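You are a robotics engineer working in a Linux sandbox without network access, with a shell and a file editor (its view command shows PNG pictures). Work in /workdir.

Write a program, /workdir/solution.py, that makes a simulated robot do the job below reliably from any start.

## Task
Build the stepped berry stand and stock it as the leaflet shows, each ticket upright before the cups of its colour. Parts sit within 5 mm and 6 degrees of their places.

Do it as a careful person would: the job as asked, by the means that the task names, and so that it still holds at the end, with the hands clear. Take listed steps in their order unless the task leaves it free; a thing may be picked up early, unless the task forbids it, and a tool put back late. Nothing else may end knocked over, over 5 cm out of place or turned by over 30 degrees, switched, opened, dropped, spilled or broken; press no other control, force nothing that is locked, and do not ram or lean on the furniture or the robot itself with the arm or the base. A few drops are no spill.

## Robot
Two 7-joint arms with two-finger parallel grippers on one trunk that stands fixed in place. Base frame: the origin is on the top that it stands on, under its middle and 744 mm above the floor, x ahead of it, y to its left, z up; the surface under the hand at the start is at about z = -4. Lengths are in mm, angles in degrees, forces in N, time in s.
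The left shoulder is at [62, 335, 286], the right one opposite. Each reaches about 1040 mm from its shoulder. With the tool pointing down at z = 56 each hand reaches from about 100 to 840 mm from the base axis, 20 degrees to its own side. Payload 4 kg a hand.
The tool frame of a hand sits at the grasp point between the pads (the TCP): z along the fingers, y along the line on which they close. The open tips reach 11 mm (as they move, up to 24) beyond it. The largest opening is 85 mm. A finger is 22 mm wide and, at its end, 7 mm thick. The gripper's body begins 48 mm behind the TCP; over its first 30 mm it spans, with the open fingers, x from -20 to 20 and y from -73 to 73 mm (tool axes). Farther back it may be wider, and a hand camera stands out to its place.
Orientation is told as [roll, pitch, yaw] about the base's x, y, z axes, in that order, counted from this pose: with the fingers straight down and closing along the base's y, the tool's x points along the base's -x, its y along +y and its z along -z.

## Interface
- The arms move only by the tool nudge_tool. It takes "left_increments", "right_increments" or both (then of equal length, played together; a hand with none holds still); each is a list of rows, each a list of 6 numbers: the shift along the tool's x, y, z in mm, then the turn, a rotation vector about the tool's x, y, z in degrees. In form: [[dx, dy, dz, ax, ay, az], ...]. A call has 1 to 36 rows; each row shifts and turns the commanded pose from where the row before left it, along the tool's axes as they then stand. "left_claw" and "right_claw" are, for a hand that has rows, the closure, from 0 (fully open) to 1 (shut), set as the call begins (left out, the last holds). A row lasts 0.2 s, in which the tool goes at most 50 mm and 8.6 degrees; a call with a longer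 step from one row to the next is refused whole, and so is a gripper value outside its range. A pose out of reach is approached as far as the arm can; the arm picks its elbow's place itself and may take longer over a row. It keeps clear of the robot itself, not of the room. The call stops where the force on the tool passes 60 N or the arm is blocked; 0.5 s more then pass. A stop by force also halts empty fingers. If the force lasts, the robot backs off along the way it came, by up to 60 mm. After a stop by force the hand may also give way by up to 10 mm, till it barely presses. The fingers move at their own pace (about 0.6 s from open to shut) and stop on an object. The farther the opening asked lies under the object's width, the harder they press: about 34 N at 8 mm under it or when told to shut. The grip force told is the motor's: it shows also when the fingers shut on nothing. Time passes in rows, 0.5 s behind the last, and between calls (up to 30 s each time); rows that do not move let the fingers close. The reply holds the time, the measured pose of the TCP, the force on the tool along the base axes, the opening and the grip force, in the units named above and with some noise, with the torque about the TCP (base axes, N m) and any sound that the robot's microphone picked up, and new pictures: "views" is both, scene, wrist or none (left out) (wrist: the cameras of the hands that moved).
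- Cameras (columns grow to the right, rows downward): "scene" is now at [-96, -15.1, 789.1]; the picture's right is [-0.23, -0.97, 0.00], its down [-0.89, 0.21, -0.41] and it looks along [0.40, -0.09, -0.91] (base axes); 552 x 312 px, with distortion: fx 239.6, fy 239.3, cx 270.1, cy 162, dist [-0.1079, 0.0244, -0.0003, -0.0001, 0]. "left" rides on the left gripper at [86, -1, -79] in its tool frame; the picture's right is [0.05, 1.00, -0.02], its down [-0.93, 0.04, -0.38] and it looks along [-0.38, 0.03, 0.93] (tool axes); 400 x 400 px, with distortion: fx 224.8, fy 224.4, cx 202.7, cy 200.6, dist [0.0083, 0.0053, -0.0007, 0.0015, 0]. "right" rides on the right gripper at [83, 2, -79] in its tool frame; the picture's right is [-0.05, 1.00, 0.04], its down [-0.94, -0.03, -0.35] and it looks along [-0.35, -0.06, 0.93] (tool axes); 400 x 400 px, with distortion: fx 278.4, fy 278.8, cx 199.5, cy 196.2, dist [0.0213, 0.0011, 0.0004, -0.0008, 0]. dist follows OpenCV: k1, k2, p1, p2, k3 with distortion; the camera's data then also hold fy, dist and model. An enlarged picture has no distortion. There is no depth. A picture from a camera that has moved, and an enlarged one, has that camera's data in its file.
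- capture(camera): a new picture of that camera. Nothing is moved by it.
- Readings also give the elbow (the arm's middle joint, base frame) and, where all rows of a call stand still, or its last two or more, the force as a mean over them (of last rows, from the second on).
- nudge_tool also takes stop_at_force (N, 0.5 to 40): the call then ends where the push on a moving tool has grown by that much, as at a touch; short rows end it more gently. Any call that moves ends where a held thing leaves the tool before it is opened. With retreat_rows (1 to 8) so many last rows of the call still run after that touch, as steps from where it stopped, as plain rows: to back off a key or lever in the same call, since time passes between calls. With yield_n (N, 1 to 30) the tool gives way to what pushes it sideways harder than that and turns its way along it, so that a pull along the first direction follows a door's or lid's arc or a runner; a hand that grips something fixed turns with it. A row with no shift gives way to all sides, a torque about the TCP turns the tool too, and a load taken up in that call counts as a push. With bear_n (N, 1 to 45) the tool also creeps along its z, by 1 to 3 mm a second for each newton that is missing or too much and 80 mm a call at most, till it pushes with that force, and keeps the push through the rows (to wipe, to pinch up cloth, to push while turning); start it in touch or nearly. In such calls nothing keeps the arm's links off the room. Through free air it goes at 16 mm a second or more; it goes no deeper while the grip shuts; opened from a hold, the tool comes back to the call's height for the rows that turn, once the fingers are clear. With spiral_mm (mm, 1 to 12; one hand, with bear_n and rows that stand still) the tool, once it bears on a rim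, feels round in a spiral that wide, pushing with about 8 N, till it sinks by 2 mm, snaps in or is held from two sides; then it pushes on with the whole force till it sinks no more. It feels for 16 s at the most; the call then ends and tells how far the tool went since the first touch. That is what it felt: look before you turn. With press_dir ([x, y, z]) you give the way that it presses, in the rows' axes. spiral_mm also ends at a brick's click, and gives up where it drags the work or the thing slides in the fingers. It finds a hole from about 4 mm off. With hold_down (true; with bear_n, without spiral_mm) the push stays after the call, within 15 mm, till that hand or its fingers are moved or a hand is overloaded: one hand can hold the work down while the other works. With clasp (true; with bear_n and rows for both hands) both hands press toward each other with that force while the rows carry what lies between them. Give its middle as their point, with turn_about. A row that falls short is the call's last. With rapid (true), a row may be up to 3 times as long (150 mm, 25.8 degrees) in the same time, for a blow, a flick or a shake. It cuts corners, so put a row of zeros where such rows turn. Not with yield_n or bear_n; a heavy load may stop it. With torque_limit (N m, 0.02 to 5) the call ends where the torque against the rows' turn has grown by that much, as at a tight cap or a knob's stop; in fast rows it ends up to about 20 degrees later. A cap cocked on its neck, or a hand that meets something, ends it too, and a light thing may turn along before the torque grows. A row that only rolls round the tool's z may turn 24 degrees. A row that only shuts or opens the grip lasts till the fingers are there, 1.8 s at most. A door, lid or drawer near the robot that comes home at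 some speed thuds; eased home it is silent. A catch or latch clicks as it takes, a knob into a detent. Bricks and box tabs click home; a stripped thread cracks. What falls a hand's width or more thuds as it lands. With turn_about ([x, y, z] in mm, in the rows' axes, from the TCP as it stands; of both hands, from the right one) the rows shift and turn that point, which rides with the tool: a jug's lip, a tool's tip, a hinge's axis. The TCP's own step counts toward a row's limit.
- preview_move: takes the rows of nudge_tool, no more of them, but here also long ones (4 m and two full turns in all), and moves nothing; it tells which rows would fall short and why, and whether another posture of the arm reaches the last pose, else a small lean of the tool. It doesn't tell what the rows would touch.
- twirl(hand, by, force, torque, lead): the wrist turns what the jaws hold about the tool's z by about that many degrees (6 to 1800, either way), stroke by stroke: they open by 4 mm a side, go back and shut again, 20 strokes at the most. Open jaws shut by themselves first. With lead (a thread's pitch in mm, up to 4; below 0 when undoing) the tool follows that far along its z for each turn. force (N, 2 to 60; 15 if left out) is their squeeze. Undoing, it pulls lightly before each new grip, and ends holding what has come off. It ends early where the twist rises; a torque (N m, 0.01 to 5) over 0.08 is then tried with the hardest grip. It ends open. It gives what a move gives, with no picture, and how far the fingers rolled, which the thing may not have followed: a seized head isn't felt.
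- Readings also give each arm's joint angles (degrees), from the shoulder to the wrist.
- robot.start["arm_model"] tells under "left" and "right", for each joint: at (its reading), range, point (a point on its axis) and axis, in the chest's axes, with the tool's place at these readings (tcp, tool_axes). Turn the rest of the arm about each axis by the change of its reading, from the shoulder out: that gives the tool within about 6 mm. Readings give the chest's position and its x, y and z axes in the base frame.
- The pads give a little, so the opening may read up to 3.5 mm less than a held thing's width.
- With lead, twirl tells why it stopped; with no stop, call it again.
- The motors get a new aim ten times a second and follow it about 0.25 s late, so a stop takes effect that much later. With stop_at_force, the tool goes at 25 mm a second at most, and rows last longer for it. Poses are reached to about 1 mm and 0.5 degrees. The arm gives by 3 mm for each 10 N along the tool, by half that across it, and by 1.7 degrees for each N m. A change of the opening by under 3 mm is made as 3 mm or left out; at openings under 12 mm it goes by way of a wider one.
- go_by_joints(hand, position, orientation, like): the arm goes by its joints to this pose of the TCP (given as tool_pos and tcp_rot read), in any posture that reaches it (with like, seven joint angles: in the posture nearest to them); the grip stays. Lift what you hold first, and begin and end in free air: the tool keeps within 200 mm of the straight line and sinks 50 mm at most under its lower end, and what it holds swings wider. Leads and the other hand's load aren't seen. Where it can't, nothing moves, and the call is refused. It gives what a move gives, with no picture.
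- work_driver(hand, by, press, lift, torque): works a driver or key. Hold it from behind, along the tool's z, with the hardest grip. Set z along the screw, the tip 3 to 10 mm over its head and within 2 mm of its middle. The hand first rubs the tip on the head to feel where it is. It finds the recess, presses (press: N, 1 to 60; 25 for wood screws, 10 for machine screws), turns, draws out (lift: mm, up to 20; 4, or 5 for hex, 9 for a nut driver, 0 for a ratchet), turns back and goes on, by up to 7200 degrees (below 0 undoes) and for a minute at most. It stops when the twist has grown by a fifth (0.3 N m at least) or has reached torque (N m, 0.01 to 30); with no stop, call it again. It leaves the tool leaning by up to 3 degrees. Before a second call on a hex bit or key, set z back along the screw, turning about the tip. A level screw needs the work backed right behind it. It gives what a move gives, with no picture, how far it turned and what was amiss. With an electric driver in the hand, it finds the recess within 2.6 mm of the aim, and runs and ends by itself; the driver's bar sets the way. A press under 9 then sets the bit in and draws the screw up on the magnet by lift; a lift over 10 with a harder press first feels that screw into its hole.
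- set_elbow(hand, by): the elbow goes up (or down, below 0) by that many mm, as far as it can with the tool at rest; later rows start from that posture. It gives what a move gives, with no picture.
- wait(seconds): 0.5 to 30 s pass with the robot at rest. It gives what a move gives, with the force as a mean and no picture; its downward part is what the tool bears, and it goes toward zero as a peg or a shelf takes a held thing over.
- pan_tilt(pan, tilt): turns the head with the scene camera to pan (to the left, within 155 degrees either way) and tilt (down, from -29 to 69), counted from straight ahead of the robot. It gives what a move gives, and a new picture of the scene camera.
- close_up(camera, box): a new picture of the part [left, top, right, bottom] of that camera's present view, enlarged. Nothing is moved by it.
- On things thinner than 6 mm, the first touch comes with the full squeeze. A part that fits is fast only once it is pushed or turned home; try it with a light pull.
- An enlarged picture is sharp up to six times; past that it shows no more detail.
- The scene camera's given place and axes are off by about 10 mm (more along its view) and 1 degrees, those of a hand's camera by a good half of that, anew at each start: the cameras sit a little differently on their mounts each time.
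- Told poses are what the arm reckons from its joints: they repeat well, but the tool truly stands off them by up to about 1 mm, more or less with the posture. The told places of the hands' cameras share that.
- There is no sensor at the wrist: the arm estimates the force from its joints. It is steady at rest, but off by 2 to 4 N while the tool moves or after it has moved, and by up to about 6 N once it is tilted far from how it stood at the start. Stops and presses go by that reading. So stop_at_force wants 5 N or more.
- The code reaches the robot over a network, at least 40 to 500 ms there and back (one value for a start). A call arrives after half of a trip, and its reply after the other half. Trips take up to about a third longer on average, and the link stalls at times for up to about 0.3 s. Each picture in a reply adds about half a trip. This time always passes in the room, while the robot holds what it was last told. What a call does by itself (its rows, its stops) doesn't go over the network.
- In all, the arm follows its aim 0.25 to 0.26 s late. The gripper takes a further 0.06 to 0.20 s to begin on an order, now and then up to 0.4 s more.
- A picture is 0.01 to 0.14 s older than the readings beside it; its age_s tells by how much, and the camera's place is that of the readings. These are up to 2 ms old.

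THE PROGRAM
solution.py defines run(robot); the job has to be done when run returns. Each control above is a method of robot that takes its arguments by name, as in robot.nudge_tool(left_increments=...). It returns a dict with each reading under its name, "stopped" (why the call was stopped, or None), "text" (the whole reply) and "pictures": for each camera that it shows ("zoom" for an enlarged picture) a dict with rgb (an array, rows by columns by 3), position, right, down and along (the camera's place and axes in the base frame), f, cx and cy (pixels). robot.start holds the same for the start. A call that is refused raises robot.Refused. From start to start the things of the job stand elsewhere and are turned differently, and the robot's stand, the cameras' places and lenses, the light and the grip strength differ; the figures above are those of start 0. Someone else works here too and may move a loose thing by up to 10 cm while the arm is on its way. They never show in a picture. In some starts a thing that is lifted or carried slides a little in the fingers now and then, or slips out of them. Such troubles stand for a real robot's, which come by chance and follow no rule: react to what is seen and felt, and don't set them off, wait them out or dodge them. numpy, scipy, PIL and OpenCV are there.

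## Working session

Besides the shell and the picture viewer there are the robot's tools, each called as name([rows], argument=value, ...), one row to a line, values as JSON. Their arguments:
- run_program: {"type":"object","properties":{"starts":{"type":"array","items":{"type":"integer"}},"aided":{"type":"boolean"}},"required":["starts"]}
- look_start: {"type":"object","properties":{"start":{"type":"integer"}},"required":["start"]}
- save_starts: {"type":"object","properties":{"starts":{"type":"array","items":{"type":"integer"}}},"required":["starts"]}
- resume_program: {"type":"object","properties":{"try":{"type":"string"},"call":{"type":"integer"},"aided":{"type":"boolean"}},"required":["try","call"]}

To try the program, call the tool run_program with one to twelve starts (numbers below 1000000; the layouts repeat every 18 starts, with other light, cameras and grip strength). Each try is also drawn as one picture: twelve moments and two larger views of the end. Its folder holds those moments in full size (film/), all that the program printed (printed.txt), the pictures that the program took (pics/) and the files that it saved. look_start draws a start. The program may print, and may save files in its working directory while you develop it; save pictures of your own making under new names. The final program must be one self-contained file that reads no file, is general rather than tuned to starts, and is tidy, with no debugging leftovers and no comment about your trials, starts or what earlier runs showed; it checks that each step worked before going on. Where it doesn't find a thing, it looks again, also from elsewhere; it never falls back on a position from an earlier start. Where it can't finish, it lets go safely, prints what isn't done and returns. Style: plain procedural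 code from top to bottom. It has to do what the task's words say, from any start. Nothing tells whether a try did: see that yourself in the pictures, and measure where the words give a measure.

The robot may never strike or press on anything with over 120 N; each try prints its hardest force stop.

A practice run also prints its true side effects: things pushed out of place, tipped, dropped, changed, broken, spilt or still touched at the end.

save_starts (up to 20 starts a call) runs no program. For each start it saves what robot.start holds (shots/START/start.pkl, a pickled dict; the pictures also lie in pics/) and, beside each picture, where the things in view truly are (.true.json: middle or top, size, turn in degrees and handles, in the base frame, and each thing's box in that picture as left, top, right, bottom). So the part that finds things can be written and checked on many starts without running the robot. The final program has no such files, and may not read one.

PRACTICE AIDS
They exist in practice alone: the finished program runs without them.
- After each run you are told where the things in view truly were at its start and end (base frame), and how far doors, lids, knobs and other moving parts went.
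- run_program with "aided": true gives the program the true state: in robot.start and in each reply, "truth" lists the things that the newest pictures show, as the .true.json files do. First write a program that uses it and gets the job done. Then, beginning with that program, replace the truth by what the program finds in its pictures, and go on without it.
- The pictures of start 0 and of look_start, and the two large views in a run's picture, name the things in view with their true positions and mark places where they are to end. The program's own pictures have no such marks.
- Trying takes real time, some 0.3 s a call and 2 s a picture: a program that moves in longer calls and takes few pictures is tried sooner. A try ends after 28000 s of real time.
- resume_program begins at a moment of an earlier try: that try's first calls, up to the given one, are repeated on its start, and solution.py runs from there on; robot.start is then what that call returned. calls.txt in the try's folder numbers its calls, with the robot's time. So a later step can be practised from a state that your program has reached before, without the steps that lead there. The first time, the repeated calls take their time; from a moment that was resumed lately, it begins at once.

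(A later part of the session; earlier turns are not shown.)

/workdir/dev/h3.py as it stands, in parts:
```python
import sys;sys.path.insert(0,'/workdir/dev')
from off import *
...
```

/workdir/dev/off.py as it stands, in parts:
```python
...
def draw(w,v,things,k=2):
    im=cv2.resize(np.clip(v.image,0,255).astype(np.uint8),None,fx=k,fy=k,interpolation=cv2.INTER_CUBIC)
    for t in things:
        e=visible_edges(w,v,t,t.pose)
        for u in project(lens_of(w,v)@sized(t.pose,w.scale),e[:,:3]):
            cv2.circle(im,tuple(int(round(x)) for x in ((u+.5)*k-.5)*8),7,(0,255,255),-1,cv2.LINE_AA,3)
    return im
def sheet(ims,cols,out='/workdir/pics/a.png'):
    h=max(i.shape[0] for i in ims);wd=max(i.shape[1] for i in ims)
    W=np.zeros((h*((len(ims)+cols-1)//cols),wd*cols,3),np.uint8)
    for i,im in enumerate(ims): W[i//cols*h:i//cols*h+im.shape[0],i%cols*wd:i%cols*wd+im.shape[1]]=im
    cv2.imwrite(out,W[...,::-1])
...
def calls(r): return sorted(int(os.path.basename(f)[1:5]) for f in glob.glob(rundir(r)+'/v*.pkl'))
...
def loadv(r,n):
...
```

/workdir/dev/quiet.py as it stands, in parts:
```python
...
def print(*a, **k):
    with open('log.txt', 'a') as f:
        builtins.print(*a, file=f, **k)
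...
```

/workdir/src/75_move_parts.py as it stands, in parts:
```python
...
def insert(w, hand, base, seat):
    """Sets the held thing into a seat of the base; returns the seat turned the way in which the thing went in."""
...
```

run_program(starts=[79,73], aided=true)

```text
start 79: the program ran to its end; ended at 402 s after 225 calls; force stops 0; side effects: bs gooseberry0 broken; picture: runs/037_start79/film.png
truly, at the start (base frame, mm): grooved plinth middle [368.0, -36.0, 8.0], turned -97.0 degrees; stepped side middle [561.0, 278.0, 58.0], turned 63.0 degrees; stepped side middle [608.0, 254.0, 58.0], turned 63.0 degrees; cup tread middle [201.0, 293.0, -3.0], turned 81.0 degrees; cup tread middle [319.0, 358.0, -3.0], turned -102.0 degrees; cup tread middle [445.0, 294.0, -3.0], turned -105.0 degrees; cranberry cup middle [177.0, -87.0, 26.0], turned 75.0 degrees; cranberry cup middle [353.0, -294.0, 26.0], turned -91.0 degrees; cranberry cup middle [265.0, -329.0, 26.0], turned 169.0 degrees; cranberry ticket middle [439.0, -354.0, 16.0], turned -99.0 degrees; blueberry cup middle [531.0, -307.0, 26.0], turned 112.0 degrees; blueberry cup middle [609.0, -430.0, 26.0], turned 5.0 degrees; blueberry cup middle [174.0, -217.0, 26.0], turned 99.0 degrees; blueberry ticket middle [427.0, -433.0, 16.0], turned 81.0 degrees; gooseberry cup middle [147.0, 110.0, 26.0], turned -50.0 degrees; gooseberry cup middle [154.0, -368.0, 26.0], turned 163.0 degrees
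truly, at the end (base frame, mm): grooved plinth middle [368.0, -36.0, 8.0], turned -97.0 degrees; stepped side middle [561.0, 278.0, 58.0], turned 63.0 degrees; stepped side middle [608.0, 254.0, 58.0], turned 63.0 degrees; cup tread middle [201.0, 293.0, -3.0], turned 81.0 degrees; cup tread middle [319.0, 358.0, -3.0], turned -102.0 degrees; cup tread middle [445.0, 294.0, -3.0], turned -105.0 degrees; cranberry cup middle [178.0, -87.0, 26.0], turned 75.0 degrees; cranberry cup middle [354.0, -292.0, 26.0], turned -87.0 degrees; cranberry cup middle [266.0, -328.0, 26.0], turned 170.0 degrees; cranberry ticket middle [439.0, -354.0, 16.0], turned -99.0 degrees; blueberry cup middle [531.0, -307.0, 26.0], turned 112.0 degrees; blueberry cup middle [609.0, -430.0, 26.0], turned 5.0 degrees; blueberry cup middle [174.0, -217.0, 26.0], turned 99.0 degrees; blueberry ticket middle [427.0, -433.0, 16.0], turned 81.0 degrees; gooseberry cup middle [147.0, 112.0, 26.0], turned -50.0 degrees; gooseberry cup middle [154.0, -368.0, 26.0], turned 163.0 degrees

start 73: the program ran to its end; ended at 325 s after 234 calls; force stops 0; side effects: bs plinth is still touched; picture: runs/037_start73/film.png
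truly, at the start (base frame, mm): grooved plinth middle [323.0, -140.0, 7.0], turned 13.0 degrees; stepped side middle [459.0, 112.0, 51.0], turned 94.0 degrees; stepped side middle [506.0, 116.0, 51.0], turned 94.0 degrees; cup tread middle [131.0, 145.0, -3.0], turned -84.0 degrees; cup tread middle [270.0, 125.0, -3.0], turned -66.0 degrees; cup tread middle [366.0, 202.0, -3.0], turned -78.0 degrees; cranberry cup middle [541.0, -188.0, 22.0], turned 81.0 degrees; cranberry cup middle [433.0, -444.0, 22.0], turned 171.0 degrees; cranberry cup middle [228.0, -596.0, 22.0], turned -173.0 degrees; cranberry ticket middle [536.0, -380.0, 14.0], turned -85.0 degrees; blueberry cup middle [272.0, -333.0, 22.0], turned 169.0 degrees; blueberry cup middle [320.0, -533.0, 22.0], turned -99.0 degrees; blueberry cup middle [625.0, -427.0, 22.0], turned 10.0 degrees; blueberry ticket middle [530.0, -310.0, 14.0], turned 95.0 degrees; gooseberry cup middle [442.0, -379.0, 22.0], turned -29.0 degrees; gooseberry cup middle [282.0, -401.0, 22.0], turned 88.0 degrees
truly, at the end (base frame, mm): grooved plinth middle [297.0, -166.0, 7.0], turned 5.0 degrees; stepped side middle [459.0, 112.0, 51.0], turned 94.0 degrees; stepped side middle [506.0, 116.0, 51.0], turned 94.0 degrees; cup tread middle [131.0, 145.0, -3.0], turned -84.0 degrees; cup tread middle [270.0, 125.0, -3.0], turned -66.0 degrees; cup tread middle [366.0, 202.0, -3.0], turned -78.0 degrees; cranberry cup middle [541.0, -188.0, 22.0], turned 81.0 degrees; cranberry cup middle [433.0, -444.0, 22.0], turned 172.0 degrees; cranberry cup middle [228.0, -595.0, 22.0], turned -173.0 degrees; cranberry ticket middle [536.0, -380.0, 14.0], turned -85.0 degrees; blueberry cup middle [272.0, -332.0, 22.0], turned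 169.0 degrees; blueberry cup middle [320.0, -533.0, 22.0], turned -98.0 degrees; blueberry cup middle [625.0, -427.0, 22.0], turned 10.0 degrees; blueberry ticket middle [530.0, -310.0, 14.0], turned 95.0 degrees; gooseberry cup middle [442.0, -378.0, 22.0], turned -36.0 degrees; gooseberry cup middle [282.0, -401.0, 22.0], turned 88.0 degrees
```

```bash
cd /workdir; tail -n 14 runs/037*/log.txt | cut -c1-260
```

```text
==> runs/037_start73/log.txt <==
strength 18.7 strength 19.6 ['r', 'r', 'r', 'b', 'b', 'b', 'g', 'g']
cranberry1 r depth 20 3.0:-1.9/1.5^12/1.6 y171
cranberry2 r depth 8 3.0:-1.5/3.1^12/2.9 y-173
REFUSED [-88.1  18.8 -37.9 123.2  17.2  43.    5.9] [  0. -22.   0.  80.   0.  65.   0.]
blueberry0 l depth 20 4.2:-1.9/4.0^12/3.8 y169
blueberry1 r depth 8 4.2:-2.3/3.4^12/3.4 y-98
gooseberry0 r depth 8 1.2:-0.7/0.5^0/0.1 y-31  1.8:-1.1/1.1^0/0.0 y-36  2.4:-1.9/1.3^5/1.3 y-36  2.4:-1.9/0.5^0/0.2 y-36  2.4:-1.9/1.5^8/1.4 y-36  2.4:-1.9/0.7^0/0.4 y-36  2.4:-2.3/1.5^9/1.3 y-36  2.4:-1.9/0.8^0/0.3 y-36
REFUSED [ -8.5  22.3  -1.7 111.7   1.2  46.   47. ] [  0. -22.   0.  80.   0.  65.   0.]
T the left arm fell short

==> runs/037_start79/log.txt <==
strength 73.3 strength 73.3 ['r', 'r', 'r', 'b', 'b', 'b', 'g', 'g']
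cranberry0 l depth 20 3.0:-2.4/1.3^12/1.0 y75
cranberry1 l depth 8 3.0:-2.4/1.0^0/0.9 y-84
cranberry2 l depth 20 4.2:-5.4/5.0^11/4.7 y169
blueberry2 l depth 8 4.2:-3.2/2.3^11/2.0 y99
   [135] nudge_tool stopped: stopped in row 3 (right hand): the held thing left the tool; the commanded pose is now the
gooseberry0 r depth 8 1.2:-0.8/0.2^5/0.6 y-50  1.8:-1.6/1.0^7/0.7 y-50  2.4:-1.6/0.1^0/0.1 y-50  2.4:-1.6/0.1^0/0.1 y-50  2.4:-1.6/0.1^0/0.1 y-50  2.4:-2.4/0.2^0/0.1 y-50  2.4:-2.4/0.1^0/0.0 y-50  2.4:-2.4/0.1^0/0.1 y-50
```

```bash
cd /workdir; tail -12 runs/037_start73/calls.txt | tr '\n' ';'; ls runs/037_start73/film; cat > /tmp/t.py <<'E'
import sys;sys.path.insert(0,'/workdir/dev')
from off import *
r='035_start79'
c=calls(r);print([n for n in c if 255<n<300 or 558<n<580 or 1129<n<1150 or n>3250][:40])
ims=[]
for n in [max(n for n in c if n<360),max(n for n in c if n<1250),max(n for n in c if n<3400),759]:
    w,v=loadv(r,n);im=draw(w,v,[],3)[400:1080,300:900]
    im=np.clip(255*(im/255.)**.6,0,255).astype(np.uint8)
    cv2.putText(im,str(n),(2,14),0,.5,(255,255,0));ims.append(cv2.resize(im,None,fx=.7,fy=.7))
f=sorted(glob.glob('/workdir/runs/037_start73/film/*'))
im=cv2.imread(f[-1])[...,::-1];print(im.shape);ims.append(cv2.resize(im,(420,int(420*im.shape[0]/im.shape[1]))))
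sheet(ims,5)
E
python3 /tmp/t.py
```

```text
221 304.2 s wait;222 305.3 s wait;223 306.4 s wait;224 307.4 s wait;225 309.0 s nudge_tool;226 310.4 s nudge_tool;227 312.2 s nudge_tool;228 314.9 s go_by_joints;229 317.2 s go_by_joints;230 318.3 s wait;231 320.5 s go_by_joints;232 324.8 s go_by_joints;00_0s.png
01_19s.png
02_42s.png
03_63s.png
04_86s.png
05_104s.png
06_128s.png
07_152s.png
08_191s.png
09_225s.png
10_278s.png
11_325s.png
[256, 258, 566, 568, 570, 572, 1134, 1136, 1138, 1140, 3299, 3302, 3305, 3312, 3314, 3316, 3318]
(400, 640, 3)
```

View /workdir/pics/a.png

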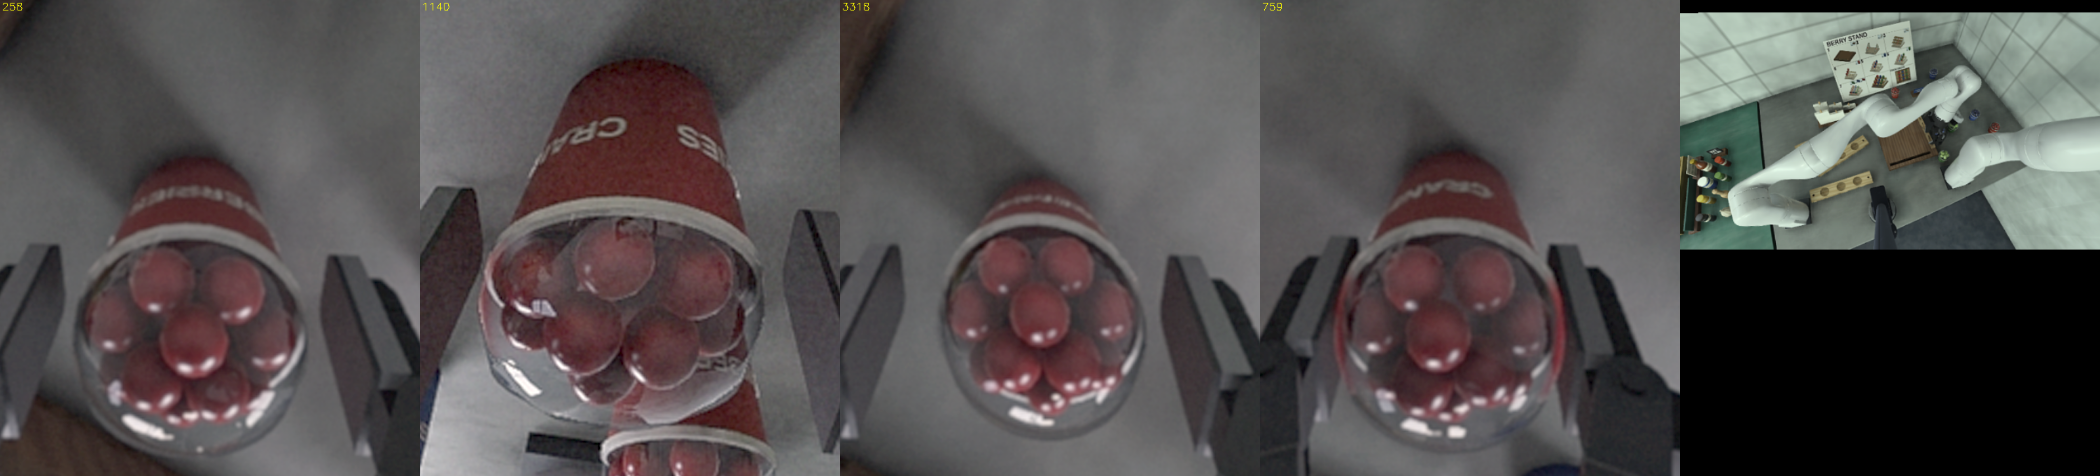

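```bash
cd /workdir; for r in runs/023* runs/035*; do echo -n "${r#runs/} S$(grep strength $r/log.txt | head -1 | cut -d' ' -f2): "; awk '/ (left|right) cost/{k=$1 substr($2,1,1)} /^  grip/{printf " %s %s/%s",k,$2,$3}' $r/log.txt | cut -c1-200; echo; done | grep .; grep -h "strength\|empty right 0" runs/01[3-9]*/log.txt /dev/null | head -0; for r in runs/022*; do echo "$r $(head -1 $r/log.txt) closings $(grep -o ':' $r/log.txt | wc -l) stops $(grep -c STOP $r/log.txt) $(grep -c 'left the tool' $r/log.txt)"; done; head -14 runs/022_start6/log.txt | cut -c1-220; cat runs/014_start3/log.txt runs/014_start5/log.txt | grep -v "^ *\[" | cut -c1-220 | head -24
```

```text
023_start13 S31.9:  sidel -0.0/30.7 sidel -0.0/28.8 treadr -0.2/40.2 treadr -0.2/40.5 treadr -0.2/40.0 redt 0.2/37.7 bluet 0.2/37.1 greent 0.2/36.8
023_start14 S27.2:  sidel -0.3/32.1 sidel 0.3/25.2 treadl -0.2/29.1 treadl 0.4/29.9 treadl -0.2/28.9 redt 0.1/33.6 bluet 0.1/33.2 greent 0.1/32.8
023_start15 S47.6:  sider -0.2/44.9 sidel -0.2/44.1 treadl 0.3/47.9 treadr 0.3/47.7 treadr 0.3/47.9 redt 0.1/57.8 bluet 0.1/57.1 greent 0.1/57.0 greent -1.8/0.1 greent -1.4/0.1 greent -1.4/0.0 greent -1.8/0.1 greent -2.
023_start4 S30.6:  sidel 0.0/27.9 sidel 0.0/32.1 treadr 0.1/38.3 treadr 0.1/38.4 treadr 0.1/38.5 redt -0.1/36.3 bluet -0.1/35.5 greent 0.1/35.3
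023_start5 S28.4:  sidel 0.0/29.1 sidel 0.0/30.1 treadr 0.2/30.7 treadr 0.2/30.5 treadr 0.2/30.8 redt -0.2/35.6 bluet -0.2/34.3 greent -0.2/34.6
023_start8 S46.4:  sidel 0.0/33.6 sidel 0.0/34.1 treadl 0.1/33.7 treadr 0.1/34.2 treadl 0.1/34.1 redt -0.2/54.6 bluet -0.2/52.9 greent -0.2/53.3
035_start72 S22.1:  sidel -0.3/22.8 sidel -0.3/24.1 treadl -0.1/22.9 treadr -0.1/22.8 treadr -0.1/22.8 redt 0.0/25.9 bluet 0.0/25.5 greent 0.0/25.3
035_start73 S22.1:  sidel -0.1/19.5 sidel -0.1/18.1 treadl 0.4/26.1 treadr -0.0/26.5 treadr -0.0/26.4
035_start74 S53.6:  sidel 0.1/42.2 sidel 0.1/36.7 treadl -0.2/39.2 treadr -0.2/37.4 treadr -0.2/39.0 redt -0.0/71.0 bluet -0.0/70.3 greent -0.0/70.7
035_start75 S45.4:  sider 0.1/34.0 sidel 0.1/33.3 sidel 0.1/30.6 sidel 0.1/33.0 sidel 0.1/31.5 sidel 0.1/30.5 sidel 0.1/31.4 sidel 0.1/31.8 sidel 0.1/31.3 sidel 0.1/33.1
035_start78 S44.2:  sider -0.2/46.2 sidel -0.2/47.6 treadl 0.1/42.7 treadr 0.1/43.3 treadl 0.1/43.6 redt 0.1/51.2 bluet 0.1/50.6 greent 0.1/50.5 greent 0.2/3.7
035_start79 S73.2:  sidel -0.1/46.8 sidel -0.1/53.6 treadl 0.2/46.5 treadr 0.2/54.2 treadr 0.2/53.7
runs/022_start11 strength 55.8 closings 33 stops 0 0
runs/022_start12 strength 27.3 closings 93 stops 0 0
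runs/022_start13 strength 33.2 closings 74 stops 0 0
runs/022_start14 strength 29.7 closings 77 stops 0 0
runs/022_start6 strength 53.4 closings 183 stops 1 1
runs/022_start8 strength 46.5 closings 95 stops 0 0
strength 53.4
strength 58.1
CUP left 46.6 [194.0, -277.0, 29.0]
   1.0:-1.1/0.14 1.1:-1.1/0.34^12 .1.4:-1.1/0.36^12 1.5:-1.1/0.16^12 1.6:-1.1/0.40^12 1.7:-1.8/1.01^12 
   .....1.6:-1.4/0.79^12 1.7:-1.4/0.54^12 1.8:-1.4/0.44^12 2.0:-1.4/0.44^12 2.1:-1.4/0.50^12 2.2:-2.1/1.06^12 
   1.0:-1.4/0.39^12 1.1:-1.1/0.33^12 1.2:-1.1/0.44^13 1.4:-1.1/0.51^12 1.5:-1.1/0.30^12 .1.7:-1.8/0.69^12 1.8:-1.8/0.63^12 2.0:-1.8/0.64^12 2.1:-1.8/0.47^11 2.2:-1.4/0.47^12 2.3:-2.1/1.10^12 
   ..1.2:-1.4/0.39 .1.5:-1.4/0.41 1.6:-1.4/0.29 1.7:-1.1/0.30 1.8:-1.1/0.33 2.0:-1.8/0.76 2.1:-1.8/0.77 2.2:-1.8/0.57 2.3:-1.8/0.63 2.4:-3.4/3.21 
   1.0:-1.1/0.24 1.1:-1.1/0.49 1.2:-1.1/0.17 ..1.6:-1.1/0.11 1.7:-1.8/0.44 .2.0:-1.8/0.43 2.1:-1.8/0.46 2.2:-1.8/0.40 2.3:-1.4/0.43 2.4:-2.1/1.11 
   ...1.4:-1.4/0.44 1.5:-1.4/0.29 1.6:-1.4/0.30 1.7:-1.4/0.44 1.8:-1.1/0.56 2.0:-1.8/0.63 2.1:-1.8/0.63 2.2:-1.8/0.70 2.3:-1.8/0.64 2.4:-1.8/0.40 2.6:-2.1/1.10 
CUP right 46.6 [338.0, -446.0, 29.0]
   1.0:-1.4/0.24^0 .......2.0:-2.1/0.39^12 2.1:-2.1/0.61^12 2.2:-2.1/0.54^12 2.3:-1.8/0.33^12 2.4:-1.8/0.66^12 2.6:-1.8/0.74^12 2.7:-2.6/0.57^12 2.8:-2.6/0.77^12 2.9:-2.6/0.57^12 3.0:-2.6/0.56^12 3.2:-2.6/0.44^12 3.3:-3.
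   .........2.1:-2.1/0.47^12 2.2:-2.1/0.71^13 2.3:-2.1/0.43^12 2.4:-2.1/0.57^13 2.6:-1.8/0.50^12 2.7:-3.1/0.73^12 2.8:-2.6/0.70^12 2.9:-2.6/0.59^12 3.0:-2.6/0.44^12 3.2:-2.6/0.43^12 3.3:-3.4/1.33^13 
   .........2.1:-2.1/0.83^12 
   .........2.1:-2.1/0.71 2.2:-2.1/0.77 2.3:-2.1/0.51 2.4:-1.8/0.40 2.6:-1.8/0.69 2.7:-2.6/0.86 
tread 8.0:-0.1/70,70 -0.5:0.6/0,0 0.0:-0.1/1,1 0.4:-0.1/1,0 0.8:-0.1/5,6 1.2:-0.1/7,7 1.6:-0.1/19,19 2.0:-0.1/21,20 3.0:-0.1/21,21 4.0:-0.1/27,27 6.0:-0.1/42,41
CUP 2.0 19 51.0 cranberry cup [312.0, -590.0, 31.0]
   3.1 -1.3/1.6 -1.1/1.7 -1.3/2.9 -1.3/2.3 -2.3/6.6 -1.3/2.6 -1.1/1.5 -2.3/6.6 -1.3/2.5
   10 -1.1/2.1 -1.1/1.0 -1.3/3.1 -1.3/1.9 -1.1/1.2 -1.3/3.3 -1.3/2.4 -1.1/1.3 -1.3/2.7
CUP 2.4 19 51.0 blueberry cup [372.0, -736.0, 31.0]
   3.1 -1.3/0.9 -2.3/2.9 -1.8/1.6 -1.8/1.6 -1.8/0.6 -1.3/0.7 -2.3/2.5 -1.8/1.9 -1.8/1.6
   10 -1.8/1.2 -2.3/2.4 -1.8/1.6 -1.8/1.6 -1.8/1.1 -1.3/0.7 -2.3/2.3 -1.8/1.3 -1.8/1.6
   GLIDE 161 wanted [ 0.65 -0.25 99.52 -0.    0.1  -0.  ] miss [  2.43  -2.67 -12.32   0.     0.2   -0.2 ] [-106.2   24.6  -70.3  133.4   34.8   43.4    4.8] [-82.7  34.  -43.2 140.5  60.8  25.8 -19.2] clock: 288.2
T the right hand fell short
T stopped (right hand): the held thing left the tool; the commanded pose is now the measured one
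   GLIDE 3 wanted [ -0.1   -0.22 100.04  -0.1   -0.1   -0.2 ] miss [ -0.37   1.36 -43.54   0.1    0.3   -0.2 ] [  13.6    7.7    0.8  141.4    0.    31.  -113.5] [ -24.3   29.1  -49.3  144.9   56.2   26.5 -175.8] clock: 
```

```bash
cd /workdir && ls && wc -l src/*.py && ls runs | tail -20 && cat dev/g.sh && cat dev/build.sh
```

```text
__pycache__
dev
pics
runs
shots
solution.py
src
src_bak1
start0
    72 src/00_head.py
   148 src/10_geom.py
   229 src/20_shapes.py
    71 src/25_clear.py
   118 src/30_see.py
   237 src/40_act.py
   269 src/50_find.py
   138 src/60_survey.py
   157 src/70_plan.py
   221 src/72_check.py
   211 src/75_move_parts.py
   102 src/78_recover.py
    88 src/80_world.py
  2061 total
026_start15
027_start15
028_start15
029_start15
030_start15
031_start15
032_start15
033_start15
034_start15
035_start72
035_start73
035_start74
035_start75
035_start78
035_start79
036_start73
036_start75
036_start79
037_start73
037_start79
#!/bin/bash
cd /workdir
grep -E "TROUBLE|LOST|SOUND|GLIDE|REFUSED|MEASURE|SEEK|EXAMINE|^The |^Not done|^On |^Looking|^One view|DROP" runs/$1*/log.txt /dev/null | sed 's/runs.[0-9]*_start//; s/.log.txt//; s/array//g; s/  */ /g' | cut -c1-${2:-170}
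#!/bin/bash
cd /workdir
cat src/*.py "$@" > solution.py
python3 -m py_compile solution.py
```

```bash
cd /workdir && cat src/75_move_parts.py
```

```text
# ---------------------------------------------------------------- picking and placing

def take_hold(w, hand, thing, grip):
    w.held[hand], w.hold[hand] = thing, inverse(tool_of(w, hand)) @ thing.pose
    w.grasp[hand] = SimpleNamespace(release=grip.release, hold=w.hold[hand], origin=thing.pose, slid=False,
                                    edge_on=thing.kind in THIN and grip.width < 20, evidence=0.05, false_alarms=0)


def let_go(w, hand):
    """Opens the fingers a little, draws them back and opens them fully."""
    set_fingers(w, hand, w.grasp[hand].release)
    w.held[hand] = None
    glide(w, hand, tool_of(w, hand) @ shift(z=-60), 12)
    set_fingers(w, hand, 85)


def raise_load(w, hand, goal, pace, rest=1):
    nudge(w, hand, np.vstack([rows_between(tool_of(w, hand), goal, pace), np.zeros((rest, 6))]))
    check_hold(w, hand)
    if gap(tool_of(w, hand), goal)[0] > 3:
        glide(w, hand, goal, pace)


def pinch(w, hand, opening, force):
    """Closes the fingers from the opening on, bit by bit, until they press lightly; returns the opening asked last.

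    They take no short steps, so each one starts from a wider opening.
    """
    for opening in opening - 0.12 * np.arange(30):
        set_fingers(w, hand, opening + 3.6)
        set_fingers(w, hand, opening)
        if grip_force(w, hand) > force:
            break
    return opening


def grip_cup(w, hand, cup, grip):
    """Finds the lightest grip in which the thin cup does not slide when it is lifted a little; tells whether there is one."""
    tool, rim, opening = tool_of(w, hand), CUP.rim * w.scale * Z, grip.width - 1.2
    pose = shift(*-tool[:3, 1] * apply(inverse(tool) @ cup.pose, rim)[1]) @ cup.pose
    for force in (0.5, 0.7, 0.9, 1.1):
        opening = pinch(w, hand, opening, force)
        print("  pinch", round(opening - grip.width, 1), round(w.reading[hand + "_width"] - grip.width, 1))  # DEV
        cup.pose = pose
        take_hold(w, hand, cup, grip)
        if not feels_load(w, hand):
            break
        w.grasp[hand].imprint = imprint(w, snap(w, hand), cup)
        raise_load(w, hand, shift(z=6) @ tool, 6, 5)
        if length(apply(w.hold[hand], rim) - apply(w.grasp[hand].hold, rim)) < 2:
            return True
        glide(w, hand, tool, 3)
        w.hold[hand] = w.grasp[hand].hold
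    return False


def grip_board(w, hand, thing, grip):
    """Grips firmly, but a ticket only lightly where it is taken edge to edge; tells whether the fingers hold it."""
    if thing.kind == "ticket" and grip.width > 20:
        set_fingers(w, hand, grip.width + 4)
        feel(w, hand, shift(z=-4) @ tool_of(w, hand), 1)
        pinch(w, hand, grip.width + 0.8, 1.5)
    else:
        set_fingers(w, hand, grip.width - np.interp(w.strength, STRENGTHS, SQUEEZE))
    take_hold(w, hand, thing, grip)
    print("  grip", round(w.reading[hand + "_width"] - grip.width, 1), w.reading[hand + "_grip_force"])  # DEV
    return w.reading[hand + "_width"] < grip.width + 2.5 and feels_load(w, hand)


def pick(w, plan):
    thing, hand = plan.thing, plan.hand
    print(thing.name, hand, "cost", round(plan.cost, 1), "lean", round(180 - tilt_of(plan.tool)), thing.pose[:3, 3])  # DEV
    tool_on_thing = inverse(thing.pose) @ plan.tool
    thing.misses[hand] += 1
    travel(w, other_hand(hand), PARKED)
    travel(w, hand, plan.joints)
    view = snap(w, hand)
    check_loose(w, view, thing)
    check_neighbours(w, view, thing, thing.pose[:3, 3])
    try:
        glide(w, hand, thing.pose @ tool_on_thing @ shift(z=-60), 10, plan.grip.opening)
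        for short in (28, 0):
            check_loose(w, snap(w, hand), thing)
            if feel(w, hand, thing.pose @ tool_on_thing @ shift(z=-short), 5):
                raise Trouble(f"the fingers met something beside the {thing.name}")
    except Trouble:
        glide(w, hand, plan.tool @ shift(z=-HOVER), 12)
        raise
    tool = tool_of(w, hand)
    pose, support = refine(w, [snap(w, hand)], thing, thing.pose, [1.5, 1.5, 0.3, 0.1, 0.1, 1], [4, 3, 2, 2])
    if support > TRUST[thing.kind]:
        thing.pose = pose
    if not (grip_cup if thing.kind == "cup" else grip_board)(w, hand, thing, plan.grip):
        let_go(w, hand)
        raise Trouble(f"the fingers did not get hold of the {thing.name}")
    if thing.sunk and gap(thing.rack, thing.pose)[0] < 8:
        thing.rack = shift(*thing.pose[:2, 3], thing.rack[2, 3]) @ turn(Z, yaw_of(thing.pose))
    thing.sunk = 0
    raise_load(w, hand, shift(z=LIFT) @ tool, 8)


def carry_over(w, hand, targets):
    """Takes the held thing above the handiest of the targets; returns that target and the view from there."""
    thing, grasp = w.held[hand], w.grasp[hand]
    for _ in range(4):
        if grasp.slid:
            measure_slide(w, hand)
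        cost, tool, joints = best_approach(w, hand, thing, targets @ inverse(w.hold[hand]), grasp.release, False)
        if cost == np.inf:
            raise Trouble(f"the {thing.name} cannot be set down as it is held")
        target = tool @ w.hold[hand]
        travel(w, hand, joints)
        view = check_hold(w, hand)
        if not grasp.slid and max(gap(tool @ w.hold[hand], target)) < 8:
            break
    return target, view


def goals_of(thing, seated_pose):
    """The poses in which the thing may be let go into its seat."""
    return seated_pose @ shift(z=LET_GO[thing.kind]) @ likenesses(thing)


def insert(w, hand, base, seat):
    """Sets the held thing into a seat of the base; returns the seat turned the way in which the thing went in."""
    thing, grasp = w.held[hand], w.grasp[hand]
    entry, free = ENTRY[thing.kind] * w.scale, LET_GO[thing.kind]
    for attempt, (x, y) in enumerate(PROBES):
        grasp.slid |= attempt == 2 and grasp.edge_on
        if attempt == 0 or grasp.slid:
            target, view = carry_over(w, hand, goals_of(thing, base.pose @ seat))
            seat = inverse(base.pose) @ target @ shift(z=-free)
            if base is w.plinth:
                watch_stand(w, view)
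        glide(w, hand, base.pose @ seat @ shift(x, y, entry + 10) @ inverse(w.hold[hand]), 8)
        check_base(w, check_hold(w, hand), base)
        if grasp.slid and attempt % 3 < 2:
            continue
        tool = base.pose @ seat @ shift(x, y) @ inverse(w.hold[hand])
        for height in (6, 3):
            glide(w, hand, shift(z=entry + height) @ tool, 4)
        feel(w, hand, shift(z=free - 1) @ tool, 2.5)
        check_hold(w, hand)
        distance, angle = misfit(thing, thing.pose, base.pose @ seat @ shift(z=free))
        print("  in", d6(base.pose @ seat, thing.pose))  # DEV
        if distance < 0.42 * (entry - free) and angle < (5 if thing.colour else 2.5):
            let_go(w, hand)
            thing.pose = base.pose @ seat
            return seat
        glide(w, hand, shift(z=8) @ tool_of(w, hand), 4)
    raise Trouble(f"the {thing.name} did not go into its seat")


def put_down(w, hand, rests):
    """Sets the held thing down in one of the poses."""
    thing = w.held[hand]
    rest, view = carry_over(w, hand, rests)
    check_neighbours(w, view, thing, rest[:3, 3])
    if any(gap(rest, slot)[0] < 1 for slot in free_slots(w, thing)):
        insert(w, hand, new_thing("slot", rest), np.eye(4))
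        thing.sunk = RACK.depth
        return
    glide(w, hand, shift(z=30) @ rest @ inverse(w.hold[hand]), 8)
    check_hold(w, hand)
    glide(w, hand, shift(z=20) @ rest @ inverse(w.hold[hand]), 6)
    feel(w, hand, shift(z=-1.5) @ rest @ inverse(w.hold[hand]), 2.5)
    let_go(w, hand)
    thing.pose = rest
    if thing.kind == "ticket" and 5 < tilt_of(rest) < 20:
        thing.sunk = RACK.depth
        check_lean(w, thing)


def fetch(w, name, seat):
    """Picks up a thing of that name so that it can be set into the seat, by way of a rest if need be; returns the hand."""
    choice = [thing for thing in loose(w) if thing.name == name and thing.pose is not None]
    if not choice:
        raise Trouble(f"no {name} was found")
    goals, options = goals_of(choice[0], w.plinth.pose @ seat), grips(w, choice[0])
    strays = [thing for thing in choice if thing.last_seen is not None]
    for _ in range(4):
        for things in (strays, choice):
            plan = direct = plan_transfer(w, things, options, goals)
            for thing in things:
                plan = plan or plan_relay(w, thing, options, goals)
            if plan:
                break
        if not plan:
            break
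        pick(w, plan)
        if direct:
            return plan.hand
        put_down(w, plan.hand, plan.target[None])
    raise Trouble(f"no {name} can be taken to its seat")


def set_aside(w, hand):
    """Puts the held thing in a safe place, or else back where it was."""
    thing, grasp = w.held[hand], w.grasp[hand]
    back_off(w, hand)
    rests = next(rest_choices(w, thing))
    reachable = len(rests) and best_approach(w, hand, thing, rests @ inverse(w.hold[hand]), grasp.release, False)[0] < np.inf
    put_down(w, hand, rests if reachable else grasp.origin[None])


def lower_here(w, hand):
    thing = w.held[hand]
    feel(w, hand, shift(z=w.table - heights(w, thing, thing.pose)[0]) @ tool_of(w, hand), 5)
    let_go(w, hand)
```

```bash
cd /workdir && cat src/00_head.py src/40_act.py
```

```text
"""Builds the stepped berry stand and stocks it as the leaflet shows.

Lengths are in mm and angles in degrees. A pose is a 4 x 4 matrix in the base frame.
"""
from functools import cache
from types import SimpleNamespace

import cv2
import numpy as np
from scipy import ndimage
from scipy.sparse.csgraph import dijkstra
from scipy.spatial.transform import Rotation

HANDS = ("left", "right")
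CAMERAS = HANDS + ("scene",)
X, Y, Z = np.eye(3)
DOWN = np.diag([-1.0, 1.0, -1.0, 1.0])
PARKED = np.array([0.0, -22.0, 0.0, 80.0, 0.0, 65.0, 0.0])
ALOFT = np.array([0.0, -5.0, 0.0, 85.0, 0.0, 100.0, 0.0])  # out of the way with a load
HOVER, LIFT = 100, 75  # how far off the tool waits before a grip, and how high it lifts
SPARES, SLACK = (15, 7), 8.5  # how much wider than a thing the fingers open to take it and to leave it
ALL_ROUND = ((0, 20), (-70, -15), (70, -15))  # spins and leans of a hand that looks a thing over
ON_TABLE, ANYHOW = [7, 7, 0.3, 0.1, 0.1, 5], [14, 14, 14, 12, 12, 8]  # leeway of a fit along and about x, y and z

# Proportions of the kit; its size is measured. A part's origin is the middle of its foot, x runs along it.
# The plinth's ticket rail lies toward -y, a side's highest step toward +x.
PLINTH = SimpleNamespace(length=288, width=240, height=21.8, groove_x=123.2, groove_y=10.9, groove_length=198,
                         groove_width=12.85, rail_y=-108.5, rail_length=218.6, rail_width=17.8, rail_top=33.8, pitch=73.55,
                         slot_length=57.25, slot_width=4.85, groove_floor=4, slot_floor=22)
SIDE = SimpleNamespace(run=65.45, thickness=11.9, low=37.7, rise=31.7, peg_radius=3.9, peg_shoulder=13.5, peg_height=16)
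TREAD = SimpleNamespace(length=274, width=53.6, height=12.9, hole_x=123.1, hole_radius=4.4, pitch=73.4, pocket_radius=19.75,
                        pocket_floor=4)
TICKET = SimpleNamespace(length=55.55, thickness=3.97, height=39.7)
CUP = SimpleNamespace(foot_radius=17.4, neck_radius=22.6, neck=43.5, rim_radius=23.7, rim=45.8, mouth_radius=21.7, height=65.3)
RACK = SimpleNamespace(floor=4, depth=16, bar_top=12, bar_width=35.8)
LEAFLET = SimpleNamespace(width=438, height=310, slope=60)
# How far under a board's width the fingers close, for a weak and for a strong gripper (its force in N when shut).
STRENGTHS, SQUEEZE = (30, 45), (8, 6)
# How deep a part's seat is, and how far above the seat's floor it is let go.
ENTRY = {"side": 18, "tread": 16, "cup": 9, "ticket": 12}
LET_GO = {"side": 0, "tread": 0, "cup": 0, "ticket": 4}
# Offsets at which a part is tried in its seat, one after the other.
PROBES = ((0, 0), (0, 0), (0, 0), (0, 0.8), (0, -0.8), (1.4, 0), (-1.4, 0), (1.2, 1), (-1.2, -1), (1.2, -1), (-1.2, 1), (2.8, 0), (-2.8, 0))
# Turns about its x in which a part lies on the table, and in which it may lean on something.
LYING = {"side": (0, 90, -90), "tread": (0, 90, 180), "cup": (0, 82), "ticket": (0, 90)}
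LEANING = {"side": (30, -30, 60, -60), "tread": (30, 60), "cup": (40, 120), "ticket": (30, 60)}
# Share of its outline that a picture has to show for a part to count as seen where it is expected, and as found elsewhere.
TRUST = {"side": 0.45, "tread": 0.8, "cup": 0.4, "ticket": 0.5}
FOUND = {"plinth": 0.7, "side": 0.7, "tread": 0.84, "cup": 0.56, "ticket": 0.72}
THIN = ("side", "ticket")

# Weights of red, green and blue that rise across an edge toward the named surface.
BRIGHT = np.array([0.33, 0.34, 0.33])
WOODEN = np.array([1.0, 0.0, -1.0])
CHALKY = np.array([0.0, 0.3, 0.7])
COLOURS = {"red": np.array([0.8, -0.8, 0.0]), "green": np.array([-0.7, 1.5, -0.8]), "blue": np.array([-0.6, -0.5, 1.1])}
# Hue, its leeway and the least saturation of a paint, in the plane of log(red / green) and log(green / blue).
PAINTS = {"wood": (46, 34, 0.12), "red": (-6, 24, 0.35), "green": (118, 34, 0.18), "blue": (-110, 32, 0.15)}


class Trouble(Exception):
    """A step did not work out."""


class Refusal(Trouble):
    """The robot refused a call."""


def varied(record, **changes):
    return SimpleNamespace(**{**vars(record), **changes})


# ---------------------------------------------------------------- moving

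def call(w, control, **arguments):
    try:
        reply = getattr(w.robot, control)(**arguments)
    except w.robot.Refused as refusal:
        raise Refusal(f"{control} was refused: {refusal}") from None
    if "left_tool_pos" in reply:
        w.reading = reply
        for hand, thing in w.held.items():
            if thing:
                thing.pose = tool_of(w, hand) @ w.hold[hand]
    return reply


def tool_of(w, hand):
    roll, pitch, yaw = w.reading[hand + "_tcp_rot"]
    return shift(*w.reading[hand + "_tool_pos"]) @ turn(Z, yaw) @ turn(Y, pitch) @ turn(X, roll) @ DOWN


def joints_of(w, hand):
    return np.array(w.reading[hand + "_joint angles"])


def nudge(w, hand, rows, opening=None, **options):
    if opening is not None:
        options[hand + "_claw"] = float(np.clip(1 - opening / 85, 0, 1))
    return call(w, "nudge_tool", **{hand + "_increments": np.asarray(rows, float).tolist()}, **options)


def set_fingers(w, hand, opening):
    return nudge(w, hand, np.zeros((3, 6)), opening)[hand + "_width"]


def grip_force(w, hand):
    """The fingers' force; a small one is lost in the noise of a single reading."""
    forces = [w.reading[hand + "_grip_force"]]
    while len(forces) < (8 if max(forces) > 0.24 else 3) and forces[0] < 2.5:
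        forces.append(call(w, "wait", seconds=0.5)[hand + "_grip_force"])
    return np.mean(forces)


def rows_between(start, goal, pace):
    distance, angle = gap(start, goal)
    count = min(34, int(max(distance / pace, angle / min(8.0, pace))) + 1)
    poses = np.array([between(start, goal, i / count) for i in range(count + 1)])
    steps = inverse(poses[:-1]) @ poses[1:]
    return np.c_[steps[:, :3, 3], rotation_vector(steps)]


def glide(w, hand, goal, pace=25, opening=None):
    """Moves the tool along a straight line and lets it settle."""
    reply = nudge(w, hand, np.vstack([rows_between(tool_of(w, hand), goal, pace), np.zeros((1, 6))]), opening)
    distance, angle = gap(tool_of(w, hand), goal)
    if reply["stopped"] or distance > 8 or angle > 3:
        raise Trouble(reply["stopped"] or f"the {hand} hand fell short")


def feel(w, hand, goal, pace):
    """Moves the tool along a straight line until it touches something; tells whether it did."""
    rows = np.vstack([rows_between(tool_of(w, hand), goal, pace), np.zeros((1, 6))])
    return bool(nudge(w, hand, rows, stop_at_force=8)["stopped"])


def carried_balls(w, hand):
    blocks = hand_blocks(w.reading[hand + "_width"])
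    if w.held[hand]:
        blocks = np.vstack([blocks, moved(w.held[hand].blocks, w.hold[hand], w.scale)])
    return beads(blocks, 14)


def posture_room(w, hand, joints):
    """Clearance of the whole arm with its load; the limbs need more of it than the hand."""
    skip = [w.held[hand]]
    return np.minimum(hand_room(w, hand, chain(w.arms[hand], joints)[0], carried_balls(w, hand), skip),
                      limb_room(w, hand, joints, skip) - 5)


def route(w, hand, goal, detour):
    """Postures to pass on a clear way to the goal posture."""
    arm, start = w.arms[hand], joints_of(w, hand)
    ends = np.array([start, goal])
    end_tools, end_room = chain(arm, ends)[0], np.minimum(posture_room(w, hand, ends), 25)
    nodes = [ends]
    for way in (np.array([Z, Z]), unit(Z - 2 * end_tools[:, :3, 2])):
        joints = ends
        for rise in (50, 100, 150, 200):
            tools = end_tools.copy()
            tools[:, :3, 3] += rise * way
            joints, reached = follow(arm, joints, tools)
            nodes.append(joints[reached])
    for share in (0, 0.33, 0.67, 1):
        first, *_, last = start + (goal - start) * share
        nodes += [[[first * keep, lean, 0, bend, 0, 180 - lean - bend, last]]
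                  for keep in (1, 0.6) for lean, bend in ((-12, 115), (8, 100), (3, 86), (25, 70))]
    nodes.append((start + goal) / 2 + w.random.normal(size=(40, 7)) * [30, 20, 30, 20, 20, 25, 40] + [0, -10, 0, -10, 0, 10, 0])
    nodes = np.vstack(nodes)
    nodes = nodes[(np.arange(len(nodes)) < 2) | (joint_room(arm, nodes) > 3) & (posture_room(w, hand, nodes) > end_room.min() - 2)]
    costs = np.abs(nodes[:, None] - nodes).max(-1) + 0.3 * length(nodes[:, None] - nodes) + 25
    if detour:
        costs *= w.random.uniform(1, 2, costs.shape) * costs / 100
        costs[0, 1] = costs[1, 0] = np.inf
    checked = set()
    for _ in range(400):
        before = dijkstra(costs, indices=1, return_predecessors=True)[1]
        if before[0] < 0:
            break
        path = [0]
        while path[-1] != 1:
            path.append(before[path[-1]])
        legs = [leg for leg in zip(path, path[1:]) if leg not in checked]
        if not legs:
            return nodes[path[1:]]
        for a, b in legs:
            joints = np.linspace(nodes[a], nodes[b], int(length(nodes[a] - nodes[b]) / 3) + 8)
            tools = chain(arm, joints)[0]
            away = length(tools[:, None, :3, 3] - end_tools[:, :3, 3])
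            checked.add((a, b))
            if (posture_room(w, hand, joints) < np.minimum((end_room - 3 + away / 10).min(1), 22)).any():
                costs[a, b] = costs[b, a] = np.inf
    raise Trouble(f"no clear way for the {hand} arm")


def travel(w, hand, goal):
    """Takes the arm to a posture, by another way if the robot refuses the first."""
    if np.abs(joints_of(w, hand) - goal).max() < 1.5:
        return
    for detour in (False, True, True):
        try:
            for joints in route(w, hand, goal, detour):
                tool = chain(w.arms[hand], joints)[0][0]
                reply = call(w, "go_by_joints", hand=hand, position=tool[:3, 3].tolist(), like=joints.tolist(),
                             orientation=Rotation.from_matrix((tool @ DOWN)[:3, :3]).as_euler("xyz", degrees=True).tolist())
                if reply["stopped"] or gap(tool_of(w, hand), tool)[0] > 10:
                    raise Trouble(reply["stopped"] or f"the {hand} arm fell short")
        except Refusal:
            print("REFUSED", joints_of(w, hand), joints)  # DEV
            continue
        call(w, "wait", seconds=0.5)
        return
    raise Trouble(f"the {hand} arm was refused every way")


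def best_postures(w, hand, paths, skip=()):
    """For each row of tool poses, the best posture in which to begin it and its cost (infinite if there is none)."""
    arm, swivels = w.arms[hand], np.array([0, 14, -14, 28, -28, 44, -44, 60, -60, 80, -80])
    poses = np.repeat(paths, len(swivels), 0)
    first, usable = postures(arm, poses[:, 0], np.tile(swivels, len(paths)))
    cost = np.where(usable, np.tile((swivels / 60) ** 2, len(paths)) + (first[:, 0] / 115) ** 6, np.inf)
    joints, worst, reserve = first.copy(), np.zeros(len(first)), 2 * (w.held[hand] is None)
    for i in range(paths.shape[1]):
        alive = np.flatnonzero(np.isfinite(cost))
        if not len(alive):
            break
        joints[alive], reached = follow(arm, joints[alive], poses[alive, i])
        slack, room = joint_room(arm, joints[alive]), limb_room(w, hand, joints[alive], skip)
        cost[alive[~reached | (slack < 1 + reserve) | (room < 10 + reserve)]] = np.inf
        strain = (np.maximum(1 - slack / 16, 0) ** 2 + np.maximum(1 - room / 50, 0) ** 2
                  + 0.3 * np.maximum(1 - np.abs(joints[alive, 5]) / 20, 0) ** 2)
        worst[alive] = np.maximum(worst[alive], 5 * strain)
    cost = (cost + worst).reshape(len(paths), -1)
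    return first.reshape(len(paths), -1, 7)[np.arange(len(paths)), cost.argmin(1)], cost.min(1)


def visit(w, hand, tools, costs=0.0):
    """Takes the tool to whichever of the poses suits the arm best."""
    joints, strain = best_postures(w, hand, tools[:, None], [w.held[hand]])
    strain += costs + np.abs(joints - joints_of(w, hand)).max(1) / 200
    strain[hand_room(w, hand, tools, carried_balls(w, hand), [w.held[hand]]) < 22] = np.inf
    if not np.isfinite(strain.min()):
        raise Trouble(f"the {hand} hand cannot get there")
    travel(w, hand, joints[strain.argmin()])


def back_off(w, hand):
    """Raises the hand a little, as far as that goes."""
    tool = tool_of(w, hand)
    if tool[2, 3] < 200:
        nudge(w, hand, rows_between(tool, shift(z=LIFT) @ tool, 15))


# ---------------------------------------------------------------- taking pictures

def camera_pose(picture):
    pose = shift(*picture["position"])
    pose[:3, :3] = Rotation.from_matrix(np.c_[picture["right"], picture["down"], picture["along"]]).as_matrix()
    return pose


def snap(w, camera, box=None):
    """An undistorted view, white balanced, with the robot's shape at that moment."""
    box = [int(value) for value in ([0, 0, *w.cameras[camera]["size"]] if box is None else box)]
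    picture = call(w, "close_up", camera=camera, box=box)["pictures"]["zoom"]
    return SimpleNamespace(camera=camera, pose=camera_pose(picture), focal=picture["f"],
                           middle=np.array([picture["cx"], picture["cy"]]), maps={},
                           image=(picture["rgb"] * w.balance[camera]).astype(np.float32),
                           robot=np.vstack([arm_blocks(w, "left"), arm_blocks(w, "right"), mast_blocks()[:-1]]))


def snap_at(w, camera, points):
    """An enlarged view that frames the points as far as the camera sees them."""
    data = w.cameras[camera]
    pose = w.head if camera == "scene" else tool_of(w, camera) @ w.mount[camera]
    seen = apply(inverse(pose @ twist(w.correction[camera])), points)
    flat = np.clip(seen[:, :2] / np.maximum(seen[:, 2:], 1), -1.5, 1.5)
    radius = (flat ** 2).sum(1, keepdims=True)
    size, (first, second) = data["size"], data.get("dist", (0, 0))[:2]
    pixels = np.clip(flat * (1 + first * radius + second * radius ** 2) * data["f"] + [data["cx"], data["cy"]], 0, size)
    span = size * np.clip((np.ptp(pixels, axis=0) / size).max(), 0.22, 1)
    corner = np.clip((pixels.min(0) + pixels.max(0) - span) / 2, 0, size - span)
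    return snap(w, camera, np.r_[corner, corner + span])


def turn_head(w, pan, tilt):
    w.head = camera_pose(call(w, "pan_tilt", pan=float(pan), tilt=float(tilt))["pictures"]["scene"])


def stitched(tiles):
    """One view from enlarged views that were taken from the same place."""
    focal = tiles[0].focal
    middle = np.max([tile.middle * focal / tile.focal for tile in tiles], 0)
    size = middle + np.max([(tile.image.shape[1::-1] - tile.middle) * focal / tile.focal for tile in tiles], 0)
    total = 0
    for tile in tiles:
        zoom = focal / tile.focal
        weight = np.outer(*[np.hanning(count) for count in tile.image.shape[:2]])[..., None] ** 2 + 1e-6
        total += cv2.warpAffine((np.dstack([tile.image, np.ones_like(weight)]) * weight).astype(np.float32),
                                np.c_[zoom * np.eye(2), middle - zoom * tile.middle], tuple(size.astype(int)))
    return varied(tiles[0], middle=middle, image=total[..., :3] / np.maximum(total[..., 3:], 1e-12))


def panorama(w):
    size = w.cameras["scene"]["size"]
    corners = [np.array([x, y]) for y in (0, 0.32, 0.64) for x in (0, 0.32, 0.64)]
    return stitched([snap(w, "scene", np.r_[corner * size, (corner + 0.36) * size]) for corner in corners])
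```

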